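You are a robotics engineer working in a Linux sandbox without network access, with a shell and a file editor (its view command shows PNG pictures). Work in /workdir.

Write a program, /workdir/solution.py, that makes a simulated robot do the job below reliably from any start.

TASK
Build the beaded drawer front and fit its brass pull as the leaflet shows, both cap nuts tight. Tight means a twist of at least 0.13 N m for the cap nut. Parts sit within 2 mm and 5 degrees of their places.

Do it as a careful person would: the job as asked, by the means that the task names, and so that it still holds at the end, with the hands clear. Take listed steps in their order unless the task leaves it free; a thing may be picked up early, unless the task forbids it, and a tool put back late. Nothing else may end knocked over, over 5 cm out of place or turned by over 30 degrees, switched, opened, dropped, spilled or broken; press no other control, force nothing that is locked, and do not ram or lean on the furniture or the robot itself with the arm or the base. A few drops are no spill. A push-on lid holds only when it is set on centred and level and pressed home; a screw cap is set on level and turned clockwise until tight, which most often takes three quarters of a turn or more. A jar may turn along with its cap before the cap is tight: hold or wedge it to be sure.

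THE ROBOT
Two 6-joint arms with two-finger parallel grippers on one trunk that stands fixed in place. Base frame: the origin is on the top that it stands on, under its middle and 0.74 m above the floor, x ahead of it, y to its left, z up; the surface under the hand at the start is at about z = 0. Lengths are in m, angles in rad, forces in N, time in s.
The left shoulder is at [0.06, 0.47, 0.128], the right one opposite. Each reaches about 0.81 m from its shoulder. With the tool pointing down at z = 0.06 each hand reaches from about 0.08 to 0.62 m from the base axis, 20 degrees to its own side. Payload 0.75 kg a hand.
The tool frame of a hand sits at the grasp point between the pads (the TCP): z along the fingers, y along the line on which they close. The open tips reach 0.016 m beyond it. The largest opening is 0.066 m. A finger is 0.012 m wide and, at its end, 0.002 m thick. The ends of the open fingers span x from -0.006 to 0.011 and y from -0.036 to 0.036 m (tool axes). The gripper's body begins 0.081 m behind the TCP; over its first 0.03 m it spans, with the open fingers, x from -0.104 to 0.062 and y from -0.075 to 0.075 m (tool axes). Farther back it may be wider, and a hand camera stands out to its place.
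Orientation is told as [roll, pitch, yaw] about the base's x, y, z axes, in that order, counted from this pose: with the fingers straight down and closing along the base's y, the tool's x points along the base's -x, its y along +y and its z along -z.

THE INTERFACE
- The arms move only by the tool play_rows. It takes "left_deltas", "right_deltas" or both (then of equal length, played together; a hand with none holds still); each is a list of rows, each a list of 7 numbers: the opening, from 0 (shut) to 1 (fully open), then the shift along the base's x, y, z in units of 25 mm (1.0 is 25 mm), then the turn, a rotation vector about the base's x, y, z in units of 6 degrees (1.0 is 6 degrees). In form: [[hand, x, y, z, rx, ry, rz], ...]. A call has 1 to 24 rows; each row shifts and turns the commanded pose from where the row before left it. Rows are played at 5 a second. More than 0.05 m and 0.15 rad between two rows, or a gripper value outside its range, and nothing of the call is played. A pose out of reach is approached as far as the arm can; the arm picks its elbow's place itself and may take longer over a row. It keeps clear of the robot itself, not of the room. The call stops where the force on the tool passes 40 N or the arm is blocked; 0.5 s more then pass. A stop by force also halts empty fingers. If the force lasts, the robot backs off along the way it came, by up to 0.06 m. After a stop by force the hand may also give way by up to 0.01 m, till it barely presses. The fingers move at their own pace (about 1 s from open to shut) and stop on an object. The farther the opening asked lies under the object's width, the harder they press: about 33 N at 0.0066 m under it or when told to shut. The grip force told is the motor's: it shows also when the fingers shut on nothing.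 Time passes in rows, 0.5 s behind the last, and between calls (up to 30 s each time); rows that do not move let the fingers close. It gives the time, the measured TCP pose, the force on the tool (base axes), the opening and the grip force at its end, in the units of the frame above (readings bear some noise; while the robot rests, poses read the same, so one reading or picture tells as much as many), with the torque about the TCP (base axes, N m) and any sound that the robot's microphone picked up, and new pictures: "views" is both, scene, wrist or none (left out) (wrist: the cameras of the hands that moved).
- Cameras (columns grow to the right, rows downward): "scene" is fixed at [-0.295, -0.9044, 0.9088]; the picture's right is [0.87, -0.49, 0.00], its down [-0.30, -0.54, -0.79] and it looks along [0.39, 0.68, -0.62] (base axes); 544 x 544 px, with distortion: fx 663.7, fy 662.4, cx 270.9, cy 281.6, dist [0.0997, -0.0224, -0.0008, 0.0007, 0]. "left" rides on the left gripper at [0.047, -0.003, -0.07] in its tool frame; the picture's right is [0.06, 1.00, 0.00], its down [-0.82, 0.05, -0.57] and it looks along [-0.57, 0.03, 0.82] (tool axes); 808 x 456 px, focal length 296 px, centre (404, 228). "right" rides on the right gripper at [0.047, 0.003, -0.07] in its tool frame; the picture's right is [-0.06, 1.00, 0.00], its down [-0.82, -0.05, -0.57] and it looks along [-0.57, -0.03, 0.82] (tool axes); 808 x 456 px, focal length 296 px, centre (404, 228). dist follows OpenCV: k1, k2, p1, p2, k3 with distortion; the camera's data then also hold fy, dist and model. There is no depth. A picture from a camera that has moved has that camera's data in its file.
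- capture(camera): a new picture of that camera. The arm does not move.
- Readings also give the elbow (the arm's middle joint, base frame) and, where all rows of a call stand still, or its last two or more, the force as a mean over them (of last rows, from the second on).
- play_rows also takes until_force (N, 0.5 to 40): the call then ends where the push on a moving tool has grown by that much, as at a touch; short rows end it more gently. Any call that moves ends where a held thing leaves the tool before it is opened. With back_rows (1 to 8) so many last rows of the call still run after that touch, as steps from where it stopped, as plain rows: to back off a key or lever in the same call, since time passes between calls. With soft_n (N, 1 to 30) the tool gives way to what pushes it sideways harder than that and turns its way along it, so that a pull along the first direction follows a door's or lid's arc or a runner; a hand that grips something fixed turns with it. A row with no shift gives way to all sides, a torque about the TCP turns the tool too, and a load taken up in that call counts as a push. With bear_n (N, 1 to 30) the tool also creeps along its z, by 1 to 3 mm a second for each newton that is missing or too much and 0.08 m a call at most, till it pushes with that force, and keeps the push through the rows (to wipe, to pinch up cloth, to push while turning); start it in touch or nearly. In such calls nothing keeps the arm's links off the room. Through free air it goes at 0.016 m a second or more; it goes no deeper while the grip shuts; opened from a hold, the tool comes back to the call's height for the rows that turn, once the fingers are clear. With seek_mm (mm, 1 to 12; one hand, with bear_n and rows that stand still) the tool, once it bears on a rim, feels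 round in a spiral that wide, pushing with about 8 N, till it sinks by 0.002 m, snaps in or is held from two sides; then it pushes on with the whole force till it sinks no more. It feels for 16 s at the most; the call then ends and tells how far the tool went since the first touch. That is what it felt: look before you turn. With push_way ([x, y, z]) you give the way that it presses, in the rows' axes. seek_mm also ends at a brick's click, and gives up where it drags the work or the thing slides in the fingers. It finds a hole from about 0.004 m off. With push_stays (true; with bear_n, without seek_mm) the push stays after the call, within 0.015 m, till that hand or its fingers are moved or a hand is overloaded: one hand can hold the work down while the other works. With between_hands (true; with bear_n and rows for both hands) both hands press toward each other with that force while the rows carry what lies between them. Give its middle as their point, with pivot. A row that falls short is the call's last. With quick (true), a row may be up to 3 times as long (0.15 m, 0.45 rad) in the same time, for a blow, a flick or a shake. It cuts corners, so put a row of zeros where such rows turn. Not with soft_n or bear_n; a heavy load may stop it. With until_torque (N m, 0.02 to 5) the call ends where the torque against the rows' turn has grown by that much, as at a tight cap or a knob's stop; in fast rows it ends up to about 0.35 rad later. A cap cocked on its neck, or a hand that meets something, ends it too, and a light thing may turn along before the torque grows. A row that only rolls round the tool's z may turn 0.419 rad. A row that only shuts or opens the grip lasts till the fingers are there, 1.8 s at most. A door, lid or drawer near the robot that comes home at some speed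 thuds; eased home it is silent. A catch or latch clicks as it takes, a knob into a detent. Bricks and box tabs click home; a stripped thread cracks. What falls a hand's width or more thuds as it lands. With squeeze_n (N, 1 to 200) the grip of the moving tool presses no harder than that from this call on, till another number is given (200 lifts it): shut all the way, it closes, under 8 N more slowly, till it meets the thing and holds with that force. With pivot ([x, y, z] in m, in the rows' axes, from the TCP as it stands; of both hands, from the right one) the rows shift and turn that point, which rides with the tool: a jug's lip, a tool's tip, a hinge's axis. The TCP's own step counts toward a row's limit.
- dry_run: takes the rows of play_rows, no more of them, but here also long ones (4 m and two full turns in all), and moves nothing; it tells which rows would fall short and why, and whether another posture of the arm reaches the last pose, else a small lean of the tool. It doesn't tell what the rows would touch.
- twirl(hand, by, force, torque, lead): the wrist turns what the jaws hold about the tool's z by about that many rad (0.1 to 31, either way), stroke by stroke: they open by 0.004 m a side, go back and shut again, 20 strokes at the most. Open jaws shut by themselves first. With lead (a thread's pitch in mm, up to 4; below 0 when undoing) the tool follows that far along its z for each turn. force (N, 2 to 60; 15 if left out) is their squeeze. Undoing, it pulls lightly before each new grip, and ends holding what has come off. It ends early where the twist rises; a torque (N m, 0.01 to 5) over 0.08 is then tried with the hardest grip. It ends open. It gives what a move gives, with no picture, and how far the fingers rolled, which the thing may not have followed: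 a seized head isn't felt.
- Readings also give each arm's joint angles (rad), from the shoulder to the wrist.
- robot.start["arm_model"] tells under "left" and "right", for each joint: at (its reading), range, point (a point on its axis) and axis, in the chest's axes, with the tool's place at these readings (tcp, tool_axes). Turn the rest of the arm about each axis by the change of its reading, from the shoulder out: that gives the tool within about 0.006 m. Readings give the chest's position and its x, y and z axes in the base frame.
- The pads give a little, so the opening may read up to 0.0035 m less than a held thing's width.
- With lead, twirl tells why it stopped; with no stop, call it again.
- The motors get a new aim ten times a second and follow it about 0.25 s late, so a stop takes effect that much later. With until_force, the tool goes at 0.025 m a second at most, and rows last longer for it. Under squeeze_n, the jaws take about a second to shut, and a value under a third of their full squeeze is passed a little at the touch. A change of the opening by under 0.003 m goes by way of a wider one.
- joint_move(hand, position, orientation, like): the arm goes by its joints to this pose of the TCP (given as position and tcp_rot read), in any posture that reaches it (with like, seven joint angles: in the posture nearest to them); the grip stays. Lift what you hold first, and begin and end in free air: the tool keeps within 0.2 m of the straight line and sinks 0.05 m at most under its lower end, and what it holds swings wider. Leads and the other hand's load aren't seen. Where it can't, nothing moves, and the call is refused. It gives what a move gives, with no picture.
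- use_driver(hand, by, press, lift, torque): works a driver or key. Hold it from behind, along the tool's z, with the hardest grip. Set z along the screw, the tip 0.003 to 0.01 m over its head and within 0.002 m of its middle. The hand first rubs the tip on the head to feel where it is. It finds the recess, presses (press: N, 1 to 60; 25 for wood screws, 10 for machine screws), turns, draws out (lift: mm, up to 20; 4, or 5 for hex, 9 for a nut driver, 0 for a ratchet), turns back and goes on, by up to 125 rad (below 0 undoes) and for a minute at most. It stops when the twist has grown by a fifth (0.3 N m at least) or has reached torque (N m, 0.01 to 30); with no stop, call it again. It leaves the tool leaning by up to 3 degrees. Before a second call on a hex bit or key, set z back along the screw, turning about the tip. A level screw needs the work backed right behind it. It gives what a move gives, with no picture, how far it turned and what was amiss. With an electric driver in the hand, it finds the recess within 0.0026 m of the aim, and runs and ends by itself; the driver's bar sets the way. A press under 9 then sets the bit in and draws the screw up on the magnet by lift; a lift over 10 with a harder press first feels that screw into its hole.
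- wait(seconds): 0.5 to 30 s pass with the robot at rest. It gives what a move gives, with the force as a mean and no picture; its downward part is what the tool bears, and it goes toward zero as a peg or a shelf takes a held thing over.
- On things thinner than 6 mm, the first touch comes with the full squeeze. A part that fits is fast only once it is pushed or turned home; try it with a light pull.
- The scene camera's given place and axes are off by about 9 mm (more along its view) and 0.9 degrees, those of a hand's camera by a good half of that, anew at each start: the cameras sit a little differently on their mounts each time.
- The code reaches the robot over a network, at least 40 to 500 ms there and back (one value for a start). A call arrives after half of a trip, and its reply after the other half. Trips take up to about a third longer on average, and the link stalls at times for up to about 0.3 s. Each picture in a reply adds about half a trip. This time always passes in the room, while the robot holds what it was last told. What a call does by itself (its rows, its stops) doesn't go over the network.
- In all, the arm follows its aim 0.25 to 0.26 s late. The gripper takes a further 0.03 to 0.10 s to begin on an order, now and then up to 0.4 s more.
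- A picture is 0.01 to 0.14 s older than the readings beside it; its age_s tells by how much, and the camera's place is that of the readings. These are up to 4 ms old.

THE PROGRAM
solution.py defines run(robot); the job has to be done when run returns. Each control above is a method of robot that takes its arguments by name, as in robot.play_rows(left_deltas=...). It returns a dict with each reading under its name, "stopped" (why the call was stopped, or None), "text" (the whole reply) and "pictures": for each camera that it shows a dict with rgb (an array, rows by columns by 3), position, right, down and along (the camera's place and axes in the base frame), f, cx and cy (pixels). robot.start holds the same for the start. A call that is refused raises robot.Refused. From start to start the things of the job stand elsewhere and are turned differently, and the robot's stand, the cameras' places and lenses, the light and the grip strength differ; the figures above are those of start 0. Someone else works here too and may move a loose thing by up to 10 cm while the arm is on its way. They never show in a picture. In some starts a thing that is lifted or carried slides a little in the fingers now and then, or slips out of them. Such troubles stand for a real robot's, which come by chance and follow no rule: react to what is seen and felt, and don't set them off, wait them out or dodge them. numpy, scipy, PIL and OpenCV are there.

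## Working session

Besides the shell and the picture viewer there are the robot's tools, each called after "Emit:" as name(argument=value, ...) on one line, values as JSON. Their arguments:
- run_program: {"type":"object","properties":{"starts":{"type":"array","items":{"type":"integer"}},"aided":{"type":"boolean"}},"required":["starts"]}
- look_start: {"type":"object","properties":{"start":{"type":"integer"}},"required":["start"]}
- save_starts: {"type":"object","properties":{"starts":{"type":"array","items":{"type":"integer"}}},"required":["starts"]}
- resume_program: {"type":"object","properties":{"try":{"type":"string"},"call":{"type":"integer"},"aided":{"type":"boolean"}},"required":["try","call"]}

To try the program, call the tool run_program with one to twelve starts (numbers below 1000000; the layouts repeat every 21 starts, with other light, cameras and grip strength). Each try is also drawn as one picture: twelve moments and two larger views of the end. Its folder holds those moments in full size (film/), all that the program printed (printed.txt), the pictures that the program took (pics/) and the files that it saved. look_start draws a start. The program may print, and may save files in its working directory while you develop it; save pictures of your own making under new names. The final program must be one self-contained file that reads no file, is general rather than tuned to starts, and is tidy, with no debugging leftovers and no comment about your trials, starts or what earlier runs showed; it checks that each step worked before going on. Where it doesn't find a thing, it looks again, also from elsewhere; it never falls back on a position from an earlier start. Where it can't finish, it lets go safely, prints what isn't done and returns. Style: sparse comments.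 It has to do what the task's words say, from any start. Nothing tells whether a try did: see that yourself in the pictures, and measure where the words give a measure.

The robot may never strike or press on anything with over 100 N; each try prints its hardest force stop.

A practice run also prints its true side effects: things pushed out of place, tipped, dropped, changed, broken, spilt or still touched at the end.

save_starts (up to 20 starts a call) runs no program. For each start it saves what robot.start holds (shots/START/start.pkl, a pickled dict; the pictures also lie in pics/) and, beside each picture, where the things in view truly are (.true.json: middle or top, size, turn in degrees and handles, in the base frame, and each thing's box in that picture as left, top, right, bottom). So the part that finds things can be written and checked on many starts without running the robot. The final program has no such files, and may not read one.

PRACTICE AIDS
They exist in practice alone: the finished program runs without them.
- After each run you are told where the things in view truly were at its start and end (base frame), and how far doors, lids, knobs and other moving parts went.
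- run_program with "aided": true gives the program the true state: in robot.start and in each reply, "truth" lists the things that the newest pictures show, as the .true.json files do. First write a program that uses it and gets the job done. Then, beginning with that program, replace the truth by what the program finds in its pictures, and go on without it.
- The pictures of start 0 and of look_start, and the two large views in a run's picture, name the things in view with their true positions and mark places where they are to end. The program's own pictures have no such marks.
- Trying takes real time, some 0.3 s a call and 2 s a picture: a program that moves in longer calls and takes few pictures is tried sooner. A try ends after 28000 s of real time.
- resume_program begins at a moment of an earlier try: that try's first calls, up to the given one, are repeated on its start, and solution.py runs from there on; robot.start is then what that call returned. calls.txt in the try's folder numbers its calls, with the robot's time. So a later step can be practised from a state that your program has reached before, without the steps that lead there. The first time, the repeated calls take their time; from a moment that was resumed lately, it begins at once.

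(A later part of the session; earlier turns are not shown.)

```bash
cd /workdir && cat src/b_belief.py src/c_view.py
```

```text
# ---------------------------------------------------------------- what is known

class Belief:
    """Joint covariance of the errors of all arms and things."""

    def __init__(self):
        self.P = np.zeros((240, 240))
        self.free = list(range(len(self.P) // 6))
        self.nodes = []

    def enrol(self, node, covariance):
        blocks = [self.free.pop(0) for _ in range(len(covariance) // 6)]
        node.index = np.concatenate([6 * b + np.arange(6) for b in blocks])
        self.nodes.append(node)
        self.loosen(node.index, covariance)

    def forget(self, node):
        self.P[node.index] = self.P[:, node.index] = 0
        self.free += list(node.index[::6] // 6)
        self.nodes.remove(node)

    def loosen(self, index, covariance):
        self.P[np.ix_(index, index)] += covariance

    def rewrite(self, index, rows):
        self.P[index] = rows @ self.P
        self.P[:, index] = self.P @ rows.T

    def relative(self, node, base=None):
        """Pose of a node seen from another, and how its error, in its own axes, follows the state."""
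        T, A = node.frame()
        B, C = base.frame() if base else (np.eye(4), 0)
        return inv(B) @ T, adjoint(inv(T)) @ (A - C)

    def update(self, H, noise, information, evidence):
        """Takes in a measurement of H @ error + noise, given in information form."""
        S = H @ self.P @ H.T + noise
        gain = self.P @ H.T @ np.linalg.inv(S)
        after = np.linalg.inv(np.linalg.inv(S) + information)
        self.P -= gain @ (S - after) @ gain.T
        self.P = (self.P + self.P.T) / 2
        change = gain @ after @ evidence
        for node in self.nodes:
            node.correct(change[node.index])

    def observe(self, H, miss, sigma):
        information = np.diag(1 / np.square(sigma))
        self.update(H, 1e-10 * np.eye(len(H)), information, information @ miss)


class Thing:
    """A rigid thing that lies in the room or rides on a parent."""

    def __init__(self, belief, kind, local, covariance, parent=None):
        self.belief, self.kind, self.local, self.parent = belief, kind, local, parent
        self.shape = SHAPES.get(kind)
        self.sightings = self.misses = 0
        belief.enrol(self, covariance)

    @property
    def pose(self):
        return self.parent.pose @ self.local if self.parent else self.local

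    def frame(self):
        B, A = self.parent.frame() if self.parent else (np.eye(4), np.zeros((6, len(self.belief.P))))
        T = B @ self.local
        A[:, self.index] += adjoint(T)
        return T, A

    def correct(self, change):
        self.local = self.local @ expand(change)

    def loosen(self, *sigma):
        self.belief.loosen(self.index, spread(*sigma))

    def attach(self, parent):
        self.local, H = self.belief.relative(self, parent)
        self.belief.rewrite(self.index, H)
        self.parent = parent


class Linkage:
    """An arm's kinematics, with the offsets and the sag that its readings leave out."""

    AXES = (2, 1, 1, 2, 1, 2)
    LOW = np.array([-3.0, -1.55, 0.27, -1.5, 0.35, -2.98])
    HIGH = np.array([3.0, 1.38, 2.8, 1.5, 2.15, 2.98])
    WOBBLE = spread(0.8, 0.8, 0.8, 2.5, 2.5, 3)

    def __init__(self, belief, side, start):
        self.belief, self.side = belief, side
        model = start['arm_model'][side]
        joints = np.array([p for p, a in zip(model['point'], model['axis']) if norm(a) > 0.5])
        self.shoulder = joints[1] + start['chest position']
        self.links = norm(np.diff([joints[1], joints[2], joints[4], model['tcp']], axis=0), axis=1)
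        self.error = np.zeros(18)
        covariance = np.diag(np.r_[[0.025] * 6, 0, 0.02, 0.02, 0, 0.02, 0, [0] * 6] ** 2)
        covariance[12:, 12:] = self.WOBBLE
        belief.enrol(self, covariance)
        self.q = self.solve(self.reading(start))
        self.width = start[side + '_grip_width']
        mount = inv(self.reading(start)) @ camera_pose(start['pictures'][side])
        self.camera = Thing(belief, 'camera', mount, spread(6, 6, 6, 10, 10, 10), self)

    def reading(self, reply):
        R = Rotation.from_euler('xyz', reply[self.side + '_tcp_rot']).as_matrix() @ DOWN
        return pose(R, reply[self.side + '_position'])

    def take(self, reply):
        q = self.solve(self.reading(reply))
        keep = np.exp(-norm(q - self.q) / 1.5)
        wobble = self.index[12:]
        self.belief.rewrite(wobble, keep * np.eye(len(self.belief.P))[wobble])
        self.belief.loosen(wobble, (1 - keep ** 2) * self.WOBBLE)
        self.error[12:] *= keep
        self.q, self.width = q, reply[self.side + '_grip_width']

    def chain(self, q):
        """Tool pose at these joint angles, and each joint's twist about the origin."""
        T, points, axes = shift(*self.shoulder), [], []
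        for axis, angle, link in zip(self.AXES, q, (0, *self.links[:2], 0, 0, self.links[2])):
            points.append(T[:3, 3])
            axes.append(T[:3, axis])
            T = T @ turn(axis, angle) @ shift(z=link)
        return T, np.hstack([np.cross(points, axes), axes]).T

    def solve(self, T):
        upper, fore, hand = self.links
        x, y, z = T[:3, 3] - hand * T[:3, 2] - self.shoulder
        bend = (x * x + y * y + z * z - upper ** 2 - fore ** 2) / (2 * upper * fore)
        elbow = np.arccos(np.clip(bend, -1, 1))
        lift = np.arctan2(np.hypot(x, y), z) - np.arctan2(fore * np.sin(elbow), upper + fore * np.cos(elbow))
        waist = np.arctan2(y, x)
        W = (turn(2, waist) @ turn(1, lift + elbow))[:3, :3].T @ T[:3, :3]
        return np.array([waist, lift, elbow, np.arctan2(W[1, 2], W[0, 2]),
                         np.arccos(np.clip(W[2, 2], -1, 1)), np.arctan2(W[2, 1], -W[2, 0])])

    def levers(self, q):
        T, twists = self.chain(q)
        return twists[2] + twists[3] * T[1, 3] - twists[4] * T[0, 3]

    def slack(self, q):
        return self.error[:6] + self.error[6:12] * self.levers(q)

    def true_pose(self, q):
        return self.chain(q + self.slack(q))[0] @ expand(self.error[12:])

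    def joints_for(self, T):
        q = self.solve(T @ inv(expand(self.error[12:])))
        return q - self.slack(q)

    def reaches(self, T):
        q = self.solve(T)
        return bool(np.all((q > self.LOW) & (q < self.HIGH)))

    @property
    def pose(self):
        return self.true_pose(self.q)

    def frame(self):
        T, twists = self.chain(self.q + self.slack(self.q))
        T = T @ expand(self.error[12:])
        A = np.zeros((6, len(self.belief.P)))
        A[:, self.index] = np.hstack([twists, twists * self.levers(self.q), adjoint(T)])
        return T, A

    def correct(self, change):
        self.error += change


def camera_pose(picture):
    u, _, v = np.linalg.svd(np.array([picture['right'], picture['down'], picture['along']]).T)
    return pose(u @ v, picture['position'])


# ---------------------------------------------------------------- fitting outlines to a picture

LINEAR = ((np.arange(256) / 255) ** 2.2).astype(np.float32)
NOISE = np.random.default_rng(0).standard_normal((600, 6))
NOISE[0] = 0


class Fit:
    """seen: edge points in view; support: the share of them that the picture bears out."""

    def __init__(self, step, information=None, evidence=None, seen=0.0, support=0.0, strength=0.0):
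        self.step, self.information, self.evidence = step, information, evidence
        self.seen, self.support, self.strength = seen, support, strength
        self.good = seen >= 15 and support > 0.55


class View:
    """One picture of a hand camera. Poses here are in the camera's frame."""

    def __init__(self, picture):
        self.f = picture['f']
        self.centre = np.array([picture['cx'], picture['cy']]) - 0.5
        self.linear = LINEAR[picture['rgb']]
        logs = np.log(cv2.GaussianBlur(self.linear, (0, 0), 0.7) + 0.006)
        self.light = logs[..., 1].copy()
        self.red, self.yellow = logs[..., 0] - self.light, self.light - logs[..., 2]
        self.features = np.dstack([self.yellow, self.light])
        self.hide([])

    def hide(self, polygons):
        self.hidden = np.ones(self.light.shape, np.uint8)
        self.hidden[1:-1, 1:-1] = 0
        for polygon in polygons:
            cv2.fillConvexPoly(self.hidden, cv2.convexHull(np.int32(np.round(polygon))), 1)
        self.hidden = cv2.dilate(self.hidden, np.ones((3, 3), np.uint8))

    def hide_fingers(self, shape, T):
        rows, columns = self.light.shape
        parts = [self.project(apply(T, s.points)) for s in shape.solids]
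        skirts = []
        for wedge, knuckle in zip(parts[:2], parts[2:]):
            border = 0 if knuckle[:, 0].mean() < self.centre[0] else columns
            skirts.append(np.vstack([knuckle, wedge[4:], [(border, 0.78 * rows), (border, rows)]]))
        self.hide(parts + skirts)

    def project(self, points):
        return points[..., :2] / np.maximum(points[..., 2:], 0.005) * self.f + self.centre

    def rays(self, pixels):
        return np.c_[(pixels - self.centre) / self.f, np.ones(len(pixels))]

    def sample(self, image, pixels, outside=0):
        return cv2.remap(image, np.float32(pixels), None, cv2.INTER_LINEAR,
                         borderMode=cv2.BORDER_CONSTANT, borderValue=outside)

    def cast(self, scene, pixels):
        rays = self.rays(pixels)
        depth, stuff = np.full(len(rays), np.inf), np.full(len(rays), GROUND)
        for shape, T in scene:
            eye, local = inv(T)[:3, 3], rays @ T[:3, :3]
            for solid in shape.solids:
                t = solid.hit(eye, local)
                stuff[t < depth] = solid.stuff
                depth = np.minimum(depth, t)
        return depth, stuff

    def segments(self, shape, T):
        """Silhouettes, creases and rims: their ends, a point on the inner side, material and line number."""
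        eye, found = inv(T)[:3, 3], []
        for k, solid in enumerate(shape.solids):
            facing = (solid.planes[:, :3] @ eye + solid.planes[:, 3] > 0)[solid.edges[:, 2:]].sum(1)
            pick = np.flatnonzero((facing == 1) | (facing == 2) & solid.sharp & (solid.stuff < FINGER))
            ends = solid.points[solid.edges[pick, :2]]
            found.append((ends[:, 0], ends[:, 1], np.tile(solid.centre, (len(pick), 1)),
                          np.full(len(pick), solid.stuff), facing[pick] == 1))
        angles = np.arange(17) * np.pi / 8
        for *centre, radius in shape.rims:
            ring = centre + 1.02 * radius * np.c_[np.cos(angles), np.sin(angles), 0 * angles]
            found.append((ring[:-1], ring[1:], np.tile(centre, (16, 1)),
                          np.full(16, shape.solids[0].stuff), np.zeros(16, bool)))
        return [np.concatenate(column) for column in zip(*found)]

    def edge_points(self, shape, T, scene):
        """Points on the visible edges, with the contrast that each should show."""
        a, b, inner, stuff, outer = self.segments(shape, T)
        A, B = apply(T, a), apply(T, b)
        length = norm(A - B, axis=1) * self.f / np.maximum(0.07, (A[:, 2] + B[:, 2]) / 2)
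        along = np.cumsum(length)
        marks = np.arange(0.5, along[-1], np.clip(along[-1] / 350, 2.0, 12))
        line = np.searchsorted(along, marks)
        points = b[line] + (a - b)[line] * ((along[line] - marks) / length[line])[:, None]
        P = apply(T, points)
        normal = np.cross(A, B)
        normal = (normal * -np.sign((normal * apply(T, inner)).sum(1, keepdims=True)))[line, :2]
        normal /= norm(normal, axis=1, keepdims=True) + 1e-12
        pixels = self.project(P)
        offsets = np.concatenate([pixels, pixels + 2.5 * normal, pixels - 2.5 * normal])
        depth, seen = (v.reshape(3, -1) for v in self.cast([(shape, T), *scene], offsets))
        inside, outside = stuff[line], seen[1]
        step = YELLOWNESS[outside] - YELLOWNESS[inside]
        contrast = np.c_[np.sign(step) * (abs(step) > 0.2) * 3.3,
                         0.8 * ((inside >= DARK).astype(int) - (outside >= DARK)), np.zeros(len(P))]
        contrast[:, 2] = np.where(contrast[:, 1] != 0, 0, np.where(contrast[:, 0] != 0, 0.7, 2.5))
        strong = outer[line] & (contrast[:, :2] != 0).any(1)
        ok = (P[:, 2] > 0.03) & (depth[0] > P[:, 2] - 1.2 * MM) & (seen[2] == inside)
        ok &= (inside != KNUCKLE) & (outside < FINGER) & (strong | (inside != FINGER))
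        ok &= np.all(abs(pixels - self.centre) < self.centre + 25, axis=1)
        return points[ok], normal[ok], contrast[ok], line[ok], strong[ok]

    def motion(self, points, normal, T):
        P = apply(T, points)
        g = self.f / P[:, 2:] * np.c_[normal, -(normal * P[:, :2]).sum(1) / P[:, 2]] @ T[:3, :3]
        return self.project(P), np.c_[g, np.cross(points, g)]

    def profiles(self, pixels, normal, contrast, reach):
        """Edge strength at each half pixel from -reach to reach along the normals."""
        t = np.arange(-2 * reach - 3, 2 * reach + 4) / 2
        grid = pixels[:, None] + normal[:, None] * t[:, None]
        values, hidden = self.sample(self.features, grid), self.sample(self.hidden, grid, 1) > 0
        step = values[:, 6:] - values[:, :-6]
        strength = (step * contrast[:, None, :2]).sum(2) + abs(step[..., 1]) * contrast[:, 2:]
        hidden = hidden[:, 6:] | hidden[:, :-6]
        return np.where(hidden, 0, strength), hidden

    def locate(self, pixels, normal, at):
        """Refines edge positions on the linear colours, where blur is even on both sides."""
        t = np.arange(-4, 5) / 2
        for _ in range(2):
            colour = self.sample(self.linear, pixels[:, None] + normal[:, None] * (at[:, None] + t)[..., None])
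            low, high = colour[:, 0], colour[:, -1]
            weight = (high - low) / (high + low + 0.01) ** 2
            rise = ((colour - low[:, None]) * weight[:, None]).sum(2)
            share = np.clip(rise / (rise[:, -1:] + 1e-9), 0, 1)
            at = at + np.clip(2.25 - share.sum(1) / 2, -1, 1)
        return at

    def search(self, edges, T, step, S, scale):
        """Best of many poses drawn from the prior, in ever smaller clouds."""
        points, normal, contrast, _, strong = edges
        pixels, J = self.motion(points, normal, T @ expand(step))
        root, stiffness = np.linalg.cholesky(S), np.linalg.inv(S)
        sway = np.sqrt(np.mean(np.square(J @ root).sum(1))) * scale
        reach = int(np.clip(3.5 * sway + 2, 4, 60))
        strength, hidden = self.profiles(pixels, normal, contrast, reach)
        votes = np.float32(np.where(hidden, 0.2, np.tanh(strength)))
        weight = np.where(strong, 1, 0.5) * min(1, 80 / len(points))
        move = np.zeros(6)
        while True:
            span = 2 * int(sway / 2) + 1
            soft = cv2.blur(cv2.dilate(votes, np.ones((1, span), np.uint8)), (span, 1))
            tries = move + 1.2 * scale * NOISE @ root.T
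            at = np.clip(np.rint(2 * (tries @ J.T + reach)).astype(int), 0, 4 * reach)
            total = step + tries
            score = soft[np.arange(len(points)), at] @ weight - 0.5 * (total @ stiffness * total).sum(1)
            move = tries[score.argmax()]
            sway, scale = sway / 2, scale / 2
            if sway < 0.6:
                return step + move

    def covers(self, shape, T):
        """How well a pose is shown: the share of it in view, over its distance."""
        P = apply(T, np.linspace(shape.corners, shape.corners[::-1], 7).reshape(-1, 3))
        shown = (self.sample(self.hidden, self.project(P)[None], 1)[0] == 0) & (P[:, 2] > 0.03)
        return shown.mean() / norm(T[:3, 3]) if norm(T[:3, 3]) < 0.6 else 0.0

    def best_fit(self, shape, T, S, scene, tries, starts=()):
        starts = [*starts, *NOISE[:tries] @ np.linalg.cholesky(S).T]
        return max((self.fit(shape, T, S, scene, start) for start in starts),
                   key=lambda fit: fit.strength * min(fit.seen, 40))

    def fit(self, shape, T, S, scene, step):
        """Most likely correction of the pose T, whose error has the covariance S."""
        stiffness = np.linalg.inv(S)
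        for scale in (1.0, 0.4, None):
            edges = self.edge_points(shape, T @ expand(step), scene)
            if len(edges[0]) < 10:
                return Fit(step)
            if scale:
                step = self.search(edges, T, step, S, scale)
        points, normal, contrast, line, strong = edges
        rows = np.arange(len(points))
        for tolerance in (2.0, 1.2, 0.8):
            pixels, J = self.motion(points, normal, T @ expand(step))
            strength, hidden = self.profiles(pixels, normal, contrast, 4)
            t = np.arange(-8, 9) / 2
            peak = (strength / (1 + (t / (2 * tolerance)) ** 2)).argmax(1)
            visible = ~hidden[:, 5:12].any(1)
            found = visible & (strength[rows, peak] > 0.35)
            miss = self.locate(pixels, normal, t[peak])
            # the last unknown is how far blur and glare make the outline swell
            J = np.c_[J, strong]
            prior = np.zeros((7, 7))
            prior[:6, :6], prior[6, 6] = stiffness, 1 / 0.3 ** 2
            variance = (0.5 ** 2 + np.bincount(line, found)[line] * 0.25 ** 2) * np.where(strong, 1, 3)
            change = np.zeros(7)
            for _ in range(3):
                weight = found / variance / (1 + ((miss - J @ change) / tolerance) ** 2) ** 2
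                information = J.T @ (J * weight[:, None])
                change = np.linalg.solve(information + prior, J.T @ (weight * miss) - prior @ np.r_[step, 0])
            step = step + change[:6]
        swell = information[6, 6] + prior[6, 6]
        information = information[:6, :6] - np.outer(information[:6, 6], information[6, :6]) / swell
        agree = found & (abs(miss - J @ change) < 1.5)
        count = visible * np.where(strong, 1, 0.3)
        share = agree * count / max(count.sum(), 1)
        return Fit(step, information, (information + stiffness) @ step, count.sum(), share.sum(),
                   share @ np.tanh(strength[rows, peak]))
```

```bash
cd /workdir && cat src/d_world.py src/e_arm.py
```

```text
# ---------------------------------------------------------------- finding and following things

FRONT = 'drawer front'
NEEDED = {'short frame piece': 2, 'long frame piece': 2, 'long bead': 2, 'short bead': 2,
          'foot': 2, 'pull bar': 1, 'cap nut': 2}
JITTER = spread(0.1, 0.1, 0.1, 0.5, 0.5, 0.5)
CELL, CORNER, CELLS = 1.5 * MM, np.array([-0.12, -0.66]), (620, 880)


def opened(mask, radius):
    """The part of a map's mask that discs of this radius cover."""
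    core = cv2.distanceTransform(np.uint8(mask), cv2.DIST_L2, 3) * CELL > radius
    return cv2.distanceTransform(np.uint8(~core), cv2.DIST_L2, 3) * CELL < radius + 2 * CELL


class Plan:
    """A picture laid onto a map of the table."""

    def __init__(self, view):
        C = inv(view.pose) @ shift(*CORNER, 0.012)
        K = np.array([[view.f, 0, view.centre[0]], [0, view.f, view.centre[1]], [0, 0, 1]])
        H = K @ np.c_[C[:3, :2] * CELL, C[:3, 3]]
        rows, columns = np.indices(view.light.shape)
        rays = view.rays(np.c_[columns.ravel(), rows.ravel()]) @ view.pose[2, :3]
        usable = (view.hidden == 0) & (rays.reshape(rows.shape) < -0.55)
        layers = np.dstack([view.yellow, view.light, view.red, np.float32(usable)])
        layers = cv2.warpPerspective(layers, H, CELLS, flags=cv2.INTER_LINEAR | cv2.WARP_INVERSE_MAP)
        ahead = H[2, 0] * np.arange(CELLS[0]) + H[2, 1] * np.arange(CELLS[1])[:, None] + H[2, 2] > 0.03
        self.shown = (layers[..., 3] > 0.99) & ahead
        bright = np.percentile(view.light[usable][::7], 70)
        warm = usable & (view.light > bright - 0.7)
        warm &= view.yellow > np.percentile(view.yellow[warm][::7], 85) - 0.6
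        self.yellow = layers[..., 0] - np.percentile(view.yellow[warm][::7], 70)
        self.light = layers[..., 1] - bright
        red = layers[..., 2] - np.median(view.red[warm][::7])
        self.wood = self.shown & (self.yellow > -0.58) & (self.light > -1.5) & (red > -0.4)
        self.glare = self.shown & (layers[..., 1] > -0.05)

    def masks(self, stuff):
        if stuff == BRASS:
            return [self.yellow > level for level in np.arange(-0.45, 0.75, 0.1)]
        dark = [self.light < -d for d in (0.9, 1.4, 1.9)] + [self.yellow < -d for d in (0.5, 0.65)]
        return dark + [mask & ~opened(mask & self.shown, 0.031) for mask in dark[1::2]]

    def patches(self, stuff):
        """Boxes round the patches of this material that lie among wood: x, y, length, width, yaw."""
        for mask in self.masks(stuff):
            for contour in cv2.findContours(np.uint8(mask & self.shown), cv2.RETR_LIST, cv2.CHAIN_APPROX_SIMPLE)[0]:
                area = -cv2.contourArea(contour, True)
                if area * CELL ** 2 < (9 * MM) ** 2:
                    continue
                middle, (a, b), angle = cv2.minAreaRect(contour)
                corners = cv2.boxPoints((middle, (a + 6, b + 6), angle))
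                around = np.linspace(corners, np.roll(corners, 1, axis=0), 8).reshape(-1, 2)
                i, j = np.clip(around, 0, np.array(CELLS) - 1).astype(int).T
                if area > 0.55 * a * b and (self.wood | self.glare)[j, i].sum() > max(6, 0.6 * self.shown[j, i].sum()):
                    yield (*(CORNER + CELL * np.array(middle)), (max(a, b) + 1) * CELL, (min(a, b) + 1) * CELL,
                           np.radians(angle + 90 * (b > a)))

    def guesses(self, kinds):
        """Poses that the patches suggest, as (whole, kind, x, y, yaw); a cut patch may be either end."""
        patches = {}
        for kind in kinds:
            body = SHAPES[kind].solids[kind == FRONT]
            length, width, height = np.ptp(body.points, axis=0)
            if body.stuff not in patches:
                patches[body.stuff] = list(self.patches(body.stuff))
            for x, y, a, b, yaw in patches[body.stuff]:
                if 0.7 * width - 2 * MM < b < 1.15 * width + height and a < 1.08 * length + height:
                    if a > 0.88 * length - 3 * MM:
                        yield True, kind, x, y, yaw
                    elif a > max(0.45 * length, 0.045):
                        for reach in ((length - a) / 2, (a - length) / 2):
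                            yield False, kind, x + reach * np.cos(yaw), y + reach * np.sin(yaw), yaw


def resting(kind):
    """Likely height of a loose thing's bottom, and the doubt about it in mm."""
    return (0, 0.2) if kind == FRONT else (0.012, 3) if kind == 'pull bar' else (0.004, 3)


def overlap(shape, T, other, U):
    boxes = [((P[0, 3] / MM, P[1, 3] / MM), tuple(s.size[:2] / MM), np.degrees(yaw_of(P)))
             for s, P in ((shape, T), (other, U))]
    return cv2.rotatedRectangleIntersection(*boxes)[0] != cv2.INTERSECT_NONE


class World:
    def __init__(self):
        self.belief = Belief()
        self.things = []
        self.front = None
        self.clear = np.zeros(CELLS[::-1], bool)
        self.heights = np.zeros(CELLS[::-1])

    def add(self, kind, T, sigma):
        thing = Thing(self.belief, kind, T, spread(sigma, sigma, resting(kind)[1], 1, 1, 20 * sigma))
        self.things.append(thing)
        return thing

    def remove(self, thing):
        self.things.remove(thing)
        self.belief.forget(thing)

    def open_view(self, arm):
        """The arm's newest picture, with the camera's mount calibrated on the fingers."""
        view, fingers = View(arm.reply['pictures'][arm.side]), finger_shape(arm.width)
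        T, H = self.belief.relative(arm, arm.camera)
        S = H @ self.belief.P @ H.T + 4 * JITTER
        held = [(t.shape, T @ t.local) for t in self.things if t.parent is arm]
        fit = view.best_fit(fingers, T, S, held, 16 if S[0, 0] > (2 * MM) ** 2 else 1)
        if fit.support > 0.6 and fit.seen > 30:
            self.belief.update(H, 4 * JITTER, fit.information, fit.evidence)
        view.hide_fingers(fingers, inv(arm.camera.local))
        view.arm, view.q, view.pose = arm, arm.q, arm.camera.pose
        return view

    def scene(self, view, without=None):
        back = inv(view.pose)
        return [(t.shape, back @ t.pose) for t in self.things if t is not without]

    def follow(self, view, thing, tries=1, starts=()):
        """Fits a thing where it is expected, and learns from the fit if the picture bears it out."""
        T, H = self.belief.relative(thing, view.arm.camera)
        if not view.covers(thing.shape, T):
            return Fit(np.zeros(6))
        S = H @ self.belief.P @ H.T + JITTER
        fit = view.best_fit(thing.shape, T, S, self.scene(view, thing), tries, starts)
        if fit.good:
            self.belief.update(H, JITTER, fit.information, fit.evidence)
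            view.pose = view.arm.camera.pose
        return fit

    def register(self, view):
        """Finds the drawer front in a view whose camera may be far from where it is read."""
        best, back = None, inv(view.pose)
        for _, _, x, y, yaw in distinct(Plan(view).guesses([FRONT])):
            T = back @ flat(x, y, 0, yaw)
            fit = view.best_fit(SHAPES[FRONT], T, spread(8, 8, 12, 40, 40, 40), [], 4)
            if fit.seen > 80 and fit.support > 0.75 and (best is None or fit.strength > best[0]):
                best = fit.strength, view.pose @ T @ expand(fit.step)
        if best is None:
            return False
        T = best[1]
        if self.front is None:
            self.front = self.add(FRONT, flat(*T[:2, 3], 0, yaw_of(T)), 40)
        change = inv(self.front.pose) @ T
        if change[0, 0] < 0:
            change = change @ turn(2, np.pi)
        return self.follow(view, self.front, 1, [np.r_[change[:3, 3], rotvec(change)]]).good

    def rate(self, views, kind, x, y, yaw):
        """Fits a guess in the views that show it best; gives its mean strength and its pose."""
        z, doubt = resting(kind)
        shape, T = SHAPES[kind], flat(x, y, z, yaw)
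        P, noise = spread(3, 3, doubt, 1, 1, 400 if kind == 'foot' else 30), spread(2, 2, 2, 4, 4, 4)
        cover = [view.covers(shape, inv(view.pose) @ T) for view in views]
        fits = []
        for k in np.argsort(cover)[::-1][:4]:
            if cover[k] < 0.5 * max(cover) or not cover[k]:
                break
            tries = 1 if any(f.good for f in fits) else 5 if kind == 'foot' else 2
            fit = views[k].best_fit(shape, inv(views[k].pose) @ T, P + noise, self.scene(views[k]), tries)
            if fit.good:
                gain = P @ np.linalg.inv(P + noise)
                after = np.linalg.inv(np.linalg.inv(P + noise) + fit.information)
                T, P = T @ expand(gain @ fit.step), P - gain @ (P + noise - after) @ gain.T
            if fit.seen > 10:
                fits.append(fit)
                if not any(f.good for f in fits) and len(fits) > 1:
                    break
        if not fits:
            return 0.0, T
        return np.average([f.strength for f in fits], weights=[f.seen for f in fits]), T

    def missing(self):
        return [kind for kind, count in NEEDED.items() if sum(t.kind == kind for t in self.things) < count]

    def occupied(self, kind, T):
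        return any(overlap(SHAPES[kind], T, t.shape, t.pose) for t in self.things if t.parent is None)

    def discover(self, views):
        """Adds the missing parts that these views show, and maps the bare wood."""
        guesses = []
        for view in views:
            plan = Plan(view)
            guesses += plan.guesses(self.missing())
            self.clear |= opened(plan.wood, 0.012) & plan.wood
        for whole in (True, False):
            offers = [(*self.rate(views, kind, x, y, yaw), kind)
                      for _, kind, x, y, yaw in distinct(g for g in guesses if g[0] == whole)
                      if kind in self.missing() and not self.occupied(kind, flat(x, y, 0, yaw))]
            self.offers = getattr(self, 'offers', []) + offers
            for strength, T, kind in sorted(offers, key=lambda offer: -offer[0]):
                if strength > 0.6 and kind in self.missing() and not self.occupied(kind, T):
                    self.add(kind, flat(*T[:3, 3], yaw_of(T)), 3).strength = strength
        blocked = np.uint8(~self.clear)
        for thing in self.things:
            outline = (apply(thing.pose, thing.shape.corners)[:, :2] - CORNER) / CELL
            hull = cv2.convexHull(np.int32(outline))
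            cv2.fillConvexPoly(blocked, hull, 0)
            cv2.polylines(blocked, [hull], True, 0, 12)
        self.heights = np.minimum(0.27, 1.8 * CELL * cv2.distanceTransform(blocked, cv2.DIST_L2, 3))


def distinct(guesses):
    kept = []
    for guess in guesses:
        if not any(g[1] == guess[1] and np.hypot(g[2] - guess[2], g[3] - guess[3]) < 7 * MM for g in kept):
            kept.append(guess)
    return kept


# ---------------------------------------------------------------- moving the arms

OPENING = 0.066


class Interrupted(Exception):
    """A move ended early."""


class Arm(Linkage):
    """Commands an arm joint by joint, ahead of each joint by its droop and friction."""

    DROOP = np.array([0, 0.032, 0.038, 0, 0.03, 0])

    def __init__(self, belief, side, robot):
        super().__init__(belief, side, robot.start)
        self.robot, self.grip, self.aim = robot, 1.0, self.q
        self.lag = np.c_[np.zeros(6), [5, 10, 8, 1.5, 2.5, 5]] * MM
        self.lag_doubt = np.array([np.diag([3 * MM, 2 * MM]) ** 2] * 6)

    def lead(self, q, way):
        return q + self.DROOP * self.levers(q) + self.lag[:, 0] + way * self.lag[:, 1]

    def call(self, name, **arguments):
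        self.reply = getattr(self.robot, name)(**arguments)
        self.take(self.reply)
        return self.reply

    def jump(self, T):
        """Goes by the joints through free air; afterwards the commanded pose is known exactly."""
        self.aim = self.lead(self.joints_for(T), 0)
        T = self.chain(self.aim)[0]
        angles = Rotation.from_matrix(T[:3, :3] @ DOWN).as_euler('xyz')
        self.call('joint_move', hand=self.side, position=T[:3, 3].tolist(), orientation=angles.tolist())

    def play(self, aims, picture=False, **options):
        poses = [self.chain(q)[0] for q in (self.aim, *aims)]
        rows = [[self.grip, *((B - A)[:3, 3] / 0.025), *(rotvec(B @ inv(A)) / np.radians(6))]
                for A, B in zip(poses, poses[1:])]
        for first in range(0, len(rows), 24):
            views = 'wrist' if picture and first + 24 >= len(rows) else 'none'
            batch = {self.side + '_deltas': np.array(rows[first:first + 24]).tolist()}
            self.call('play_rows', views=views, **batch, **options)
            if self.reply['stopped']:
                self.aim = self.lead(self.q, 0)
                raise Interrupted(self.reply['stopped'])
        self.aim = aims[-1]

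    def route(self, q0, q1, pace):
        """Joint angles along the straight line of the tool, eased at both ends."""
        a, b = self.chain(q0)[0][:3, 3], self.chain(q1)[0][:3, 3]
        turning = max(abs(q1 - q0)[[0, 5]].sum(), abs(q1 - q0).max())
        count = int(np.ceil(1.3 * max(norm(b - a) / pace, turning / 0.095, 0.1)))
        shares = np.arange(1, count + 1) / count
        shares -= 0.3 * np.sin(2 * np.pi * shares) / (2 * np.pi)
        return [self.solve(pose(self.chain(q0 + f * (q1 - q0))[0][:3, :3], a + f * (b - a))) for f in shares]

    def glide(self, *goals, pace=0.025, picture=False):
        path = [self.q]
        for goal in goals:
            path += self.route(path[-1], self.joints_for(goal), pace)
        aims = [self.lead(q, np.clip((q - before) / (0.5 * MM), -1, 1)) for before, q in zip(path, path[1:])]
        self.lag_doubt[:, 0, 0] += np.minimum(3 * MM, 0.02 * norm(path[-1] - path[0])) ** 2
        self.play(aims + aims[-1:] * picture, picture)

    def nudge(self, change, rows=2, picture=False):
        """A small slow move of some joints, from which their lag is learnt."""
        before, way = self.q, np.sign(change)
        self.play([self.lead(before + change * (k + 1) / rows, way) for k in range(rows)], picture)
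        behind = self.aim - self.lead(self.q, way)
        for j in np.flatnonzero(way):
            stuck = (self.q - before)[j] * way[j] < 0.5 * MM
            h, P = np.array([1, way[j]]), self.lag_doubt[j] + np.diag([0.4 * MM, 0.2 * MM]) ** 2
            gain = P @ h / (h @ P @ h + (0.8 * MM) ** 2)
            self.lag[j] += gain * np.clip(behind[j] + stuck * way[j] * 1.0 * MM, -6 * MM, 6 * MM)
            self.lag_doubt[j] = P - np.outer(gain, h @ P)

    def settle(self, goal, within, rounds=8):
        """Closes in on a pose; within: allowed errors along and about the base's axes, in mm and mrad."""
        scale = 1 / (np.array(within) * MM)
        for _ in range(rounds):
            T = self.pose
            miss = np.r_[goal[:3, 3] - T[:3, 3], rotvec(goal @ inv(T))] * scale
            if norm(miss) < 1:
                return True
            J = (adjoint(shift(*-T[:3, 3])) @ self.chain(self.q)[1]) * scale[:, None]
            # every joint that is set going ends a little off, so move only those that pay
            choices = []
            for use in itertools.product((False, True), repeat=6):
                change = np.linalg.lstsq(J * use, miss, rcond=None)[0] * use
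                choices.append((norm(miss - J @ change) ** 2 + norm(J * use * 0.8 * MM) ** 2, change))
            self.nudge(min(choices[1:], key=lambda c: c[0])[1])
        return False

    def set_grip(self, width, picture=False):
        self.grip = float(np.clip(width / OPENING, 0, 1))
        self.play([self.aim] * 2, picture)
```

```bash
cd /workdir && cat dev/mk.sh dev/tail.py dev/off.py dev/p7.py tmp/t1.py tmp/lay.py
```

```text
#!/bin/bash
cd /workdir; cat src/[a-z]_*.py dev/tail.py "$@" > solution.py; python -m py_compile solution.py && wc -l solution.py


import pickle as _pk, time as _tm
class Rec:
    def __init__(s,r):
        s._r=r; s.start=r.start; s.Refused=r.Refused; s._f=open('log.pk','wb'); s.n=0; s._put('start',{},r.start)
    def _put(s,name,kw,out):
        o=dict(out); o['pictures']={h:{**{k:v for k,v in p.items() if k!='rgb'},'png':cv2.imencode('.png',p['rgb'],[cv2.IMWRITE_PNG_COMPRESSION,1])[1]} for h,p in out.get('pictures',{}).items()}
        _pk.dump(dict(name=name,kw=kw,out=o,n=s.n),s._f); s._f.flush(); s.n+=1
    def __getattr__(s,name):
        def f(**kw):
            out=getattr(s._r,name)(**kw); s._put(name,kw,out); return out
        return f
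_lf=None
def note(*a):
    global _lf
    _lf=_lf or open('notes.txt','w')
    with np.printoptions(precision=1,suppress=True,linewidth=200): print(*a,file=_lf,flush=True)
import sys,pickle,glob,time,json
for f in sorted(glob.glob('/workdir/src/[a-y]_*.py')): exec(compile(open(f).read(),f,'exec'))
sys.path.insert(0,'/workdir/tmp')
from mont import mont
from lay import lay
np.set_printoptions(linewidth=200,suppress=True,precision=1)
def loadlog(run):
    L=pickle.load(open(run+'/log.pkl','rb'))
    for e in L:
        for p in e['out'].get('pictures',{}).values():
            if 'png' in p: p['rgb']=cv2.imdecode(p['png'],1)
    return L
def overlay(view,rgb,items,scene=None,scale=1,col=(0,255,0),img=None):
    if img is None: img=cv2.resize(rgb[...,::-1],None,fx=scale,fy=scale,interpolation=cv2.INTER_CUBIC)
    for k,(sh,T) in enumerate(items):
        e=view.edge_points(sh,T,[x for j,x in enumerate(items) if j!=k]+(scene or []))
        for (u,v),st in zip((view.project(apply(T,e[0]))+.5)*scale-.5,e[4]):
            if 0<=u<img.shape[1]-2 and 0<=v<img.shape[0]-2:
                u,v=int(round(u)),int(round(v)); img[v:v+2,u:u+2]=col if st else (255,0,255)
    return img
def loadpk(run,pics=True):
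    f=open(run+'/log.pk','rb');L=[]
    while True:
        try: e=pickle.load(f)
        except Exception: return L
        if pics:
            for p in e['out'].get('pictures',{}).values(): p['rgb']=cv2.imdecode(p.pop('png'),1)
        L.append(e)
def plot(X,out='tmp/a.png',w=1400,h=170):
    ims=[]
    for Y in X:
        Y=np.array(Y);im=np.full((h,w,3),255,np.uint8);lo,hi=Y.min(),Y.max();sc=(h-20)/(hi-lo+1e-9)
        for g in np.arange(np.ceil(lo/5)*5,hi,5): cv2.line(im,(0,int(h-10-(g-lo)*sc)),(w,int(h-10-(g-lo)*sc)),(225,225,225))
        for y,c in zip(Y.T,[(255,0,0),(0,0,255),(0,160,0),(0,0,0)]):
            cv2.polylines(im,[np.int32(np.c_[np.arange(len(y))*(w-1)/len(y),h-10-(y-lo)*sc])],False,c,1,cv2.LINE_AA)
        cv2.putText(im,'%.0f..%.0f'%(lo,hi),(5,15),0,.5,(0,0,0));im[-1]=0;ims.append(im)
    cv2.imwrite(out,np.vstack(ims))
def tooldown(x,y,z,az,tilt=0): return shift(x,y,z)@turn(2,az)@turn(1,-tilt)@pose(DOWN)
def run(robot):
    robot=Rec(robot); W=World(); arms=[Arm(W.belief,h,robot) for h in('left','right')]
    r=np.radians
    def radial(a,az,rad,z,tilt=0,roll=0):
        s=np.sign(a.shoulder[1]); az=r(az)*s
        return tooldown(a.shoulder[0]+rad*np.cos(az),a.shoulder[1]+rad*np.sin(az),z,az,r(tilt))@turn(2,s*r(roll))
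    for a in arms: a.jump(radial(a,0,.22,.26))
    for a in arms:
        a.grip=0
        for v in [(-15,.2,.27),(-72,.2,.27),(-78,.34,.28),(-72,.47,.27,12),(-55,.5,.22,10,75),(-55,.5,.22,10,-75),(-48,.47,.27,12),(-45,.34,.28),(-20,.47,.27,12),(-10,.34,.28)]:
            a.glide(radial(a,*v),picture=True)
        rng=np.random.default_rng(1)
        for k in range(6):
            G=radial(a,-50+rng.normal()*8,.45+rng.uniform()*.1,.12,0,rng.normal()*40)
            a.glide(shift(z=.03)@G); a.glide(G,pace=.008)
            for m in range(3):
                n=robot.n; e0=(G-a.pose)[:3,3]*1e3
                ok=a.settle(G,(.3,.3,1,10,10,3))
                note(a.side,k,'e0',e0,ok,robot.n-n,(G-a.pose)[:3,3]*1e3,rotvec(G@inv(a.pose))*1e3)
                G=shift(*rng.normal(size=3)*.001)@G
            T=a.pose;q=a.q; a.nudge(np.array([0,.012,0,0,0,0]),3); note('  shoulder',(a.q-q)*1e3,(a.pose-T)[:3,3]*1e3)
        note(a.lag.T*1e3)
        a.glide(radial(a,-45,.34,.28),radial(a,0,.22,.26))
exec(open('/workdir/dev/off.py').read())
NM={'pull foot':'foot'}
for run in (sorted(glob.glob('runs/007*')) if len(sys.argv)<2 else ['runs/007_start'+a for a in sys.argv[1:]]):
    L=loadpk(run); W=World(); arms={h:Linkage(W.belief,h,L[0]['out']) for h in('left','right')}
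    E=[e for e in L[1:] if e['out'].get('pictures')]
    t=time.time();V=[];reg={'left':0,'right':0};o=[]
    for e in E:
        h=list(e['out']['pictures'])[0];a=arms[h]
        a.take(e['out']);a.reply=e['out']
        v=W.open_view(a);V.append(v);v.rgb=e['out']['pictures'][h]['rgb']
        if not reg[h]: reg[h]=W.register(v);o.append('R' if reg[h] else '-')
        else: f=W.follow(v,W.front,3);o.append('%.0f'%(f.support*9) if f.seen>15 else '.')
    for v in V: v.pose=v.arm.true_pose(v.q)@v.arm.camera.local
    t1=time.time();W.discover(V)
    tr=[x for x in lay(int(run.split('start')[1])) if NM.get(x['name'],x['name']) in SHAPES]
    o=[''.join(o)];used=set()
    for th in W.things:
        c=apply(th.pose,(0,0,th.shape.size[2]/2))
        m=min(range(len(tr)),key=lambda j:norm(tr[j]['centre']-c)); d=(c-tr[m]['centre'])*1e3
        if norm(d)<20 and NM.get(tr[m]['name'],tr[m]['name'])==th.kind: used.add(m);o.append('%.0f'%norm(d))
        else: o.append(f'?{th.kind[:9]}{(c*1e3).round()}')
    print(run[-2:],'%.0f+%.0fs'%(t1-t,time.time()-t1),*o,'min %.2f'%min(getattr(t,'strength',1) for t in W.things),'MISS',[(tr[j]['name'],np.round(tr[j]['centre'][:2],2).tolist()) for j in range(len(tr)) if j not in used][:4])
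if len(sys.argv)==2:
    print(*[f'{k[:8]}({T[0,3]*1e3:.0f},{T[1,3]*1e3:.0f}){s:.2f}' for s,T,k in W.offers if s>.4],len(W.offers))
    ims=[overlay(v,v.rgb,W.scene(v))[:300] for v in V]
    ims.append(cv2.resize(cv2.cvtColor(np.uint8(np.where(W.clear,255,W.heights*600)).T[::-1,::-1],8),(426,300)))
    mont(ims,3,'tmp/a.png',.62)
import json,pickle,sys
ab={'drawer front':'DF','short frame piece':'SF','long frame piece':'LF','long bead':'LB','short bead':'SB','pull foot':'ft','pull bar':'bar','cap nut':'nut','drawer front leaflet':'leaf','bead board':'BB'}
def lay(s):
    T={}
    import glob
    for f in glob.glob(f'shots/{s}/pics/000_*.true.json')+glob.glob(f'shots/{s+21}/pics/000_*.true.json'):
        for t in json.load(open(f))['things']:
            if 'centre' in t and 'yaw' in t: T[(t['name'],tuple(round(v,2) for v in t['centre']))]=t
    return [T[k] for k in sorted(T)]
if __name__=='__main__':
  for s in map(int,sys.argv[1:]):
    print(s,' '.join(f"{ab.get(t['name'],t['name'])}({t['centre'][0]*1e3:.0f},{t['centre'][1]*1e3:.0f},{t['centre'][2]*1e3:.0f};{t['yaw']:.0f})" for t in lay(s)))
```

```bash
cd /workdir && cat tmp/mont.py; python tmp/lay.py 0 1 4 8 12 14; export OMP_NUM_THREADS=1; python tmp/t1.py 4
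```

```text
import cv2,numpy as np,sys
def mont(files,cols,out,scale=1.0):
    ims=[cv2.imread(f) if isinstance(f,str) else f for f in files]
    ims=[cv2.resize(i,None,fx=scale,fy=scale,interpolation=cv2.INTER_AREA if scale<1 else cv2.INTER_CUBIC) for i in ims]
    h=max(i.shape[0] for i in ims);w=max(i.shape[1] for i in ims)
    rows=(len(ims)+cols-1)//cols
    M=np.zeros((rows*h,cols*w,3),np.uint8)
    for k,i in enumerate(ims):
        M[k//cols*h:k//cols*h+i.shape[0],k%cols*w:k%cols*w+i.shape[1]]=i
    cv2.imwrite(out,M)
if __name__=='__main__':
    mont(sys.argv[4:],int(sys.argv[2]),sys.argv[1],float(sys.argv[3]))
0 BB(343,-260,7;-86) nut(251,-354,13;-86) nut(247,-295,13;-86) DF(330,45,31;-90) leaf(623,-50,133;-87) LB(411,-255,17;-86) LB(451,-253,17;-86) LF(395,345,13;-90) LF(465,345,13;-90) bar(313,-262,17;-86) ft(190,87,10;-89) ft(456,-10,10;-74) SB(367,-198,17;-86) SB(375,-318,17;-86) SF(126,236,7;98) SF(292,355,13;124)
1 nut(243,-450,13;-93) nut(260,-405,13;-117) DF(347,-42,31;-178) LB(414,-372,17;-93) LB(454,-374,17;-93) LF(391,263,13;-88) LF(461,266,13;-88) bar(316,-366,17;-93) ft(253,-173,10;-52) ft(448,-192,10;-72) SB(370,-429,17;-93) SB(377,-309,17;-93) SF(73,225,7;-117) SF(251,258,13;-88)
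4 BB(338,-310,7;-87) nut(245,-416,13;-176) nut(241,-344,13;-87) DF(333,-9,31;-90) leaf(617,39,133;-88) LB(405,-306,17;-87) LB(445,-304,17;-87) LF(393,295,13;-90) LF(463,295,13;-90) bar(308,-312,17;-87) ft(337,-408,16;-7) ft(486,-75,10;-89) SB(362,-249,17;-87) SB(369,-369,17;-87) SF(124,279,7;91) SF(253,296,13;-90)
8 BB(351,-265,7;-90) nut(253,-353,13;-90) nut(253,-293,13;-90) DF(356,52,31;-91) LB(419,-264,17;-90) LB(459,-264,17;-90) LF(59,215,7;38) LF(465,345,13;-90) bar(321,-265,17;-90) ft(195,182,10;149) ft(489,-112,10;124) SB(379,-324,17;-90) SB(378,-204,17;-90) SF(255,345,13;-90) SF(363,358,13;89)
12 BB(360,-205,7;-90) nut(246,-290,13;165) nut(262,-233,13;-90) DF(346,93,31;-91) leaf(657,65,133;-93) LB(428,-205,17;-90) LB(468,-205,17;-90) LF(395,395,13;-90) LF(465,395,13;-90) bar(330,-205,17;-90) ft(112,-81,10;-108) ft(218,41,10;156) SB(388,-265,17;-90) SB(388,-145,17;-90) SF(285,383,13;102) SF(575,407,7;-120)
14 BB(310,-205,7;-90) nut(212,-293,13;-90) nut(212,-233,13;-90) DF(294,91,31;-87) leaf(569,144,133;-89) LB(378,-205,17;-90) LB(418,-205,17;-90) LF(346,409,13;-90) LF(416,409,13;-90) bar(280,-205,17;-90) ft(151,-176,10;149) ft(537,-198,10;30) SB(338,-265,17;-90) SB(338,-145,17;-90) SF(117,183,7;120) SF(214,416,13;82)
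t4 2+14s R6321421.7--R99998.9 5 7 7 5 9 5 5 14 12 5 9 5 5 6 min 0.63 MISS []
short fr(260,301)0.73 short fr(402,279)0.66 long fra(260,307)0.55 cap nut(459,653)0.42 short fr(133,275)0.85 short fr(264,301)0.81 long fra(404,303)0.83 short be(315,-317)0.56 pull bar(312,-315)0.91 foot(449,-206)0.43 foot(495,-75)0.70 foot(495,-73)0.58 cap nut(452,-200)0.45 cap nut(495,-74)0.58 cap nut(496,-72)0.45 short fr(264,302)0.81 short be(231,237)0.48 foot(500,-62)0.50 pull bar(390,173)0.42 foot(346,-407)0.47 foot(311,-256)0.42 pull bar(312,-314)0.91 long fra(473,303)0.82 long fra(404,304)0.83 short fr(402,323)0.76 short fr(471,321)0.77 long fra(403,303)0.83 long fra(472,302)0.82 short be(373,-372)0.63 short be(366,-251)0.70 short be(405,-264)0.55 foot(342,-412)0.92 foot(249,-419)0.67 foot(244,-348)0.66 pull bar(407,-251)0.46 pull bar(311,-314)0.77 cap nut(343,-412)0.80 cap nut(249,-420)0.85 cap nut(281,-661)0.45 cap nut(244,-347)0.86 long bea(449,-307)0.65 long bea(409,-309)0.65 foot(488,-79)0.49 cap nut(489,-77)0.42 short be(229,293)0.50 short be(405,-231)0.55 short be(445,-236)0.63 foot(485,-77)0.43 long fra(471,300)0.86 short fr(469,254)0.62 short be(313,-337)0.54 pull bar(311,-316)0.76 short fr(259,300)0.73 long fra(259,299)0.63 long bea(745,-310)0.54 foot(234,434)0.41 short fr(131,280)0.95 long fra(131,275)0.70 short be(312,-292)0.57 pull bar(746,-361)0.57 354
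```

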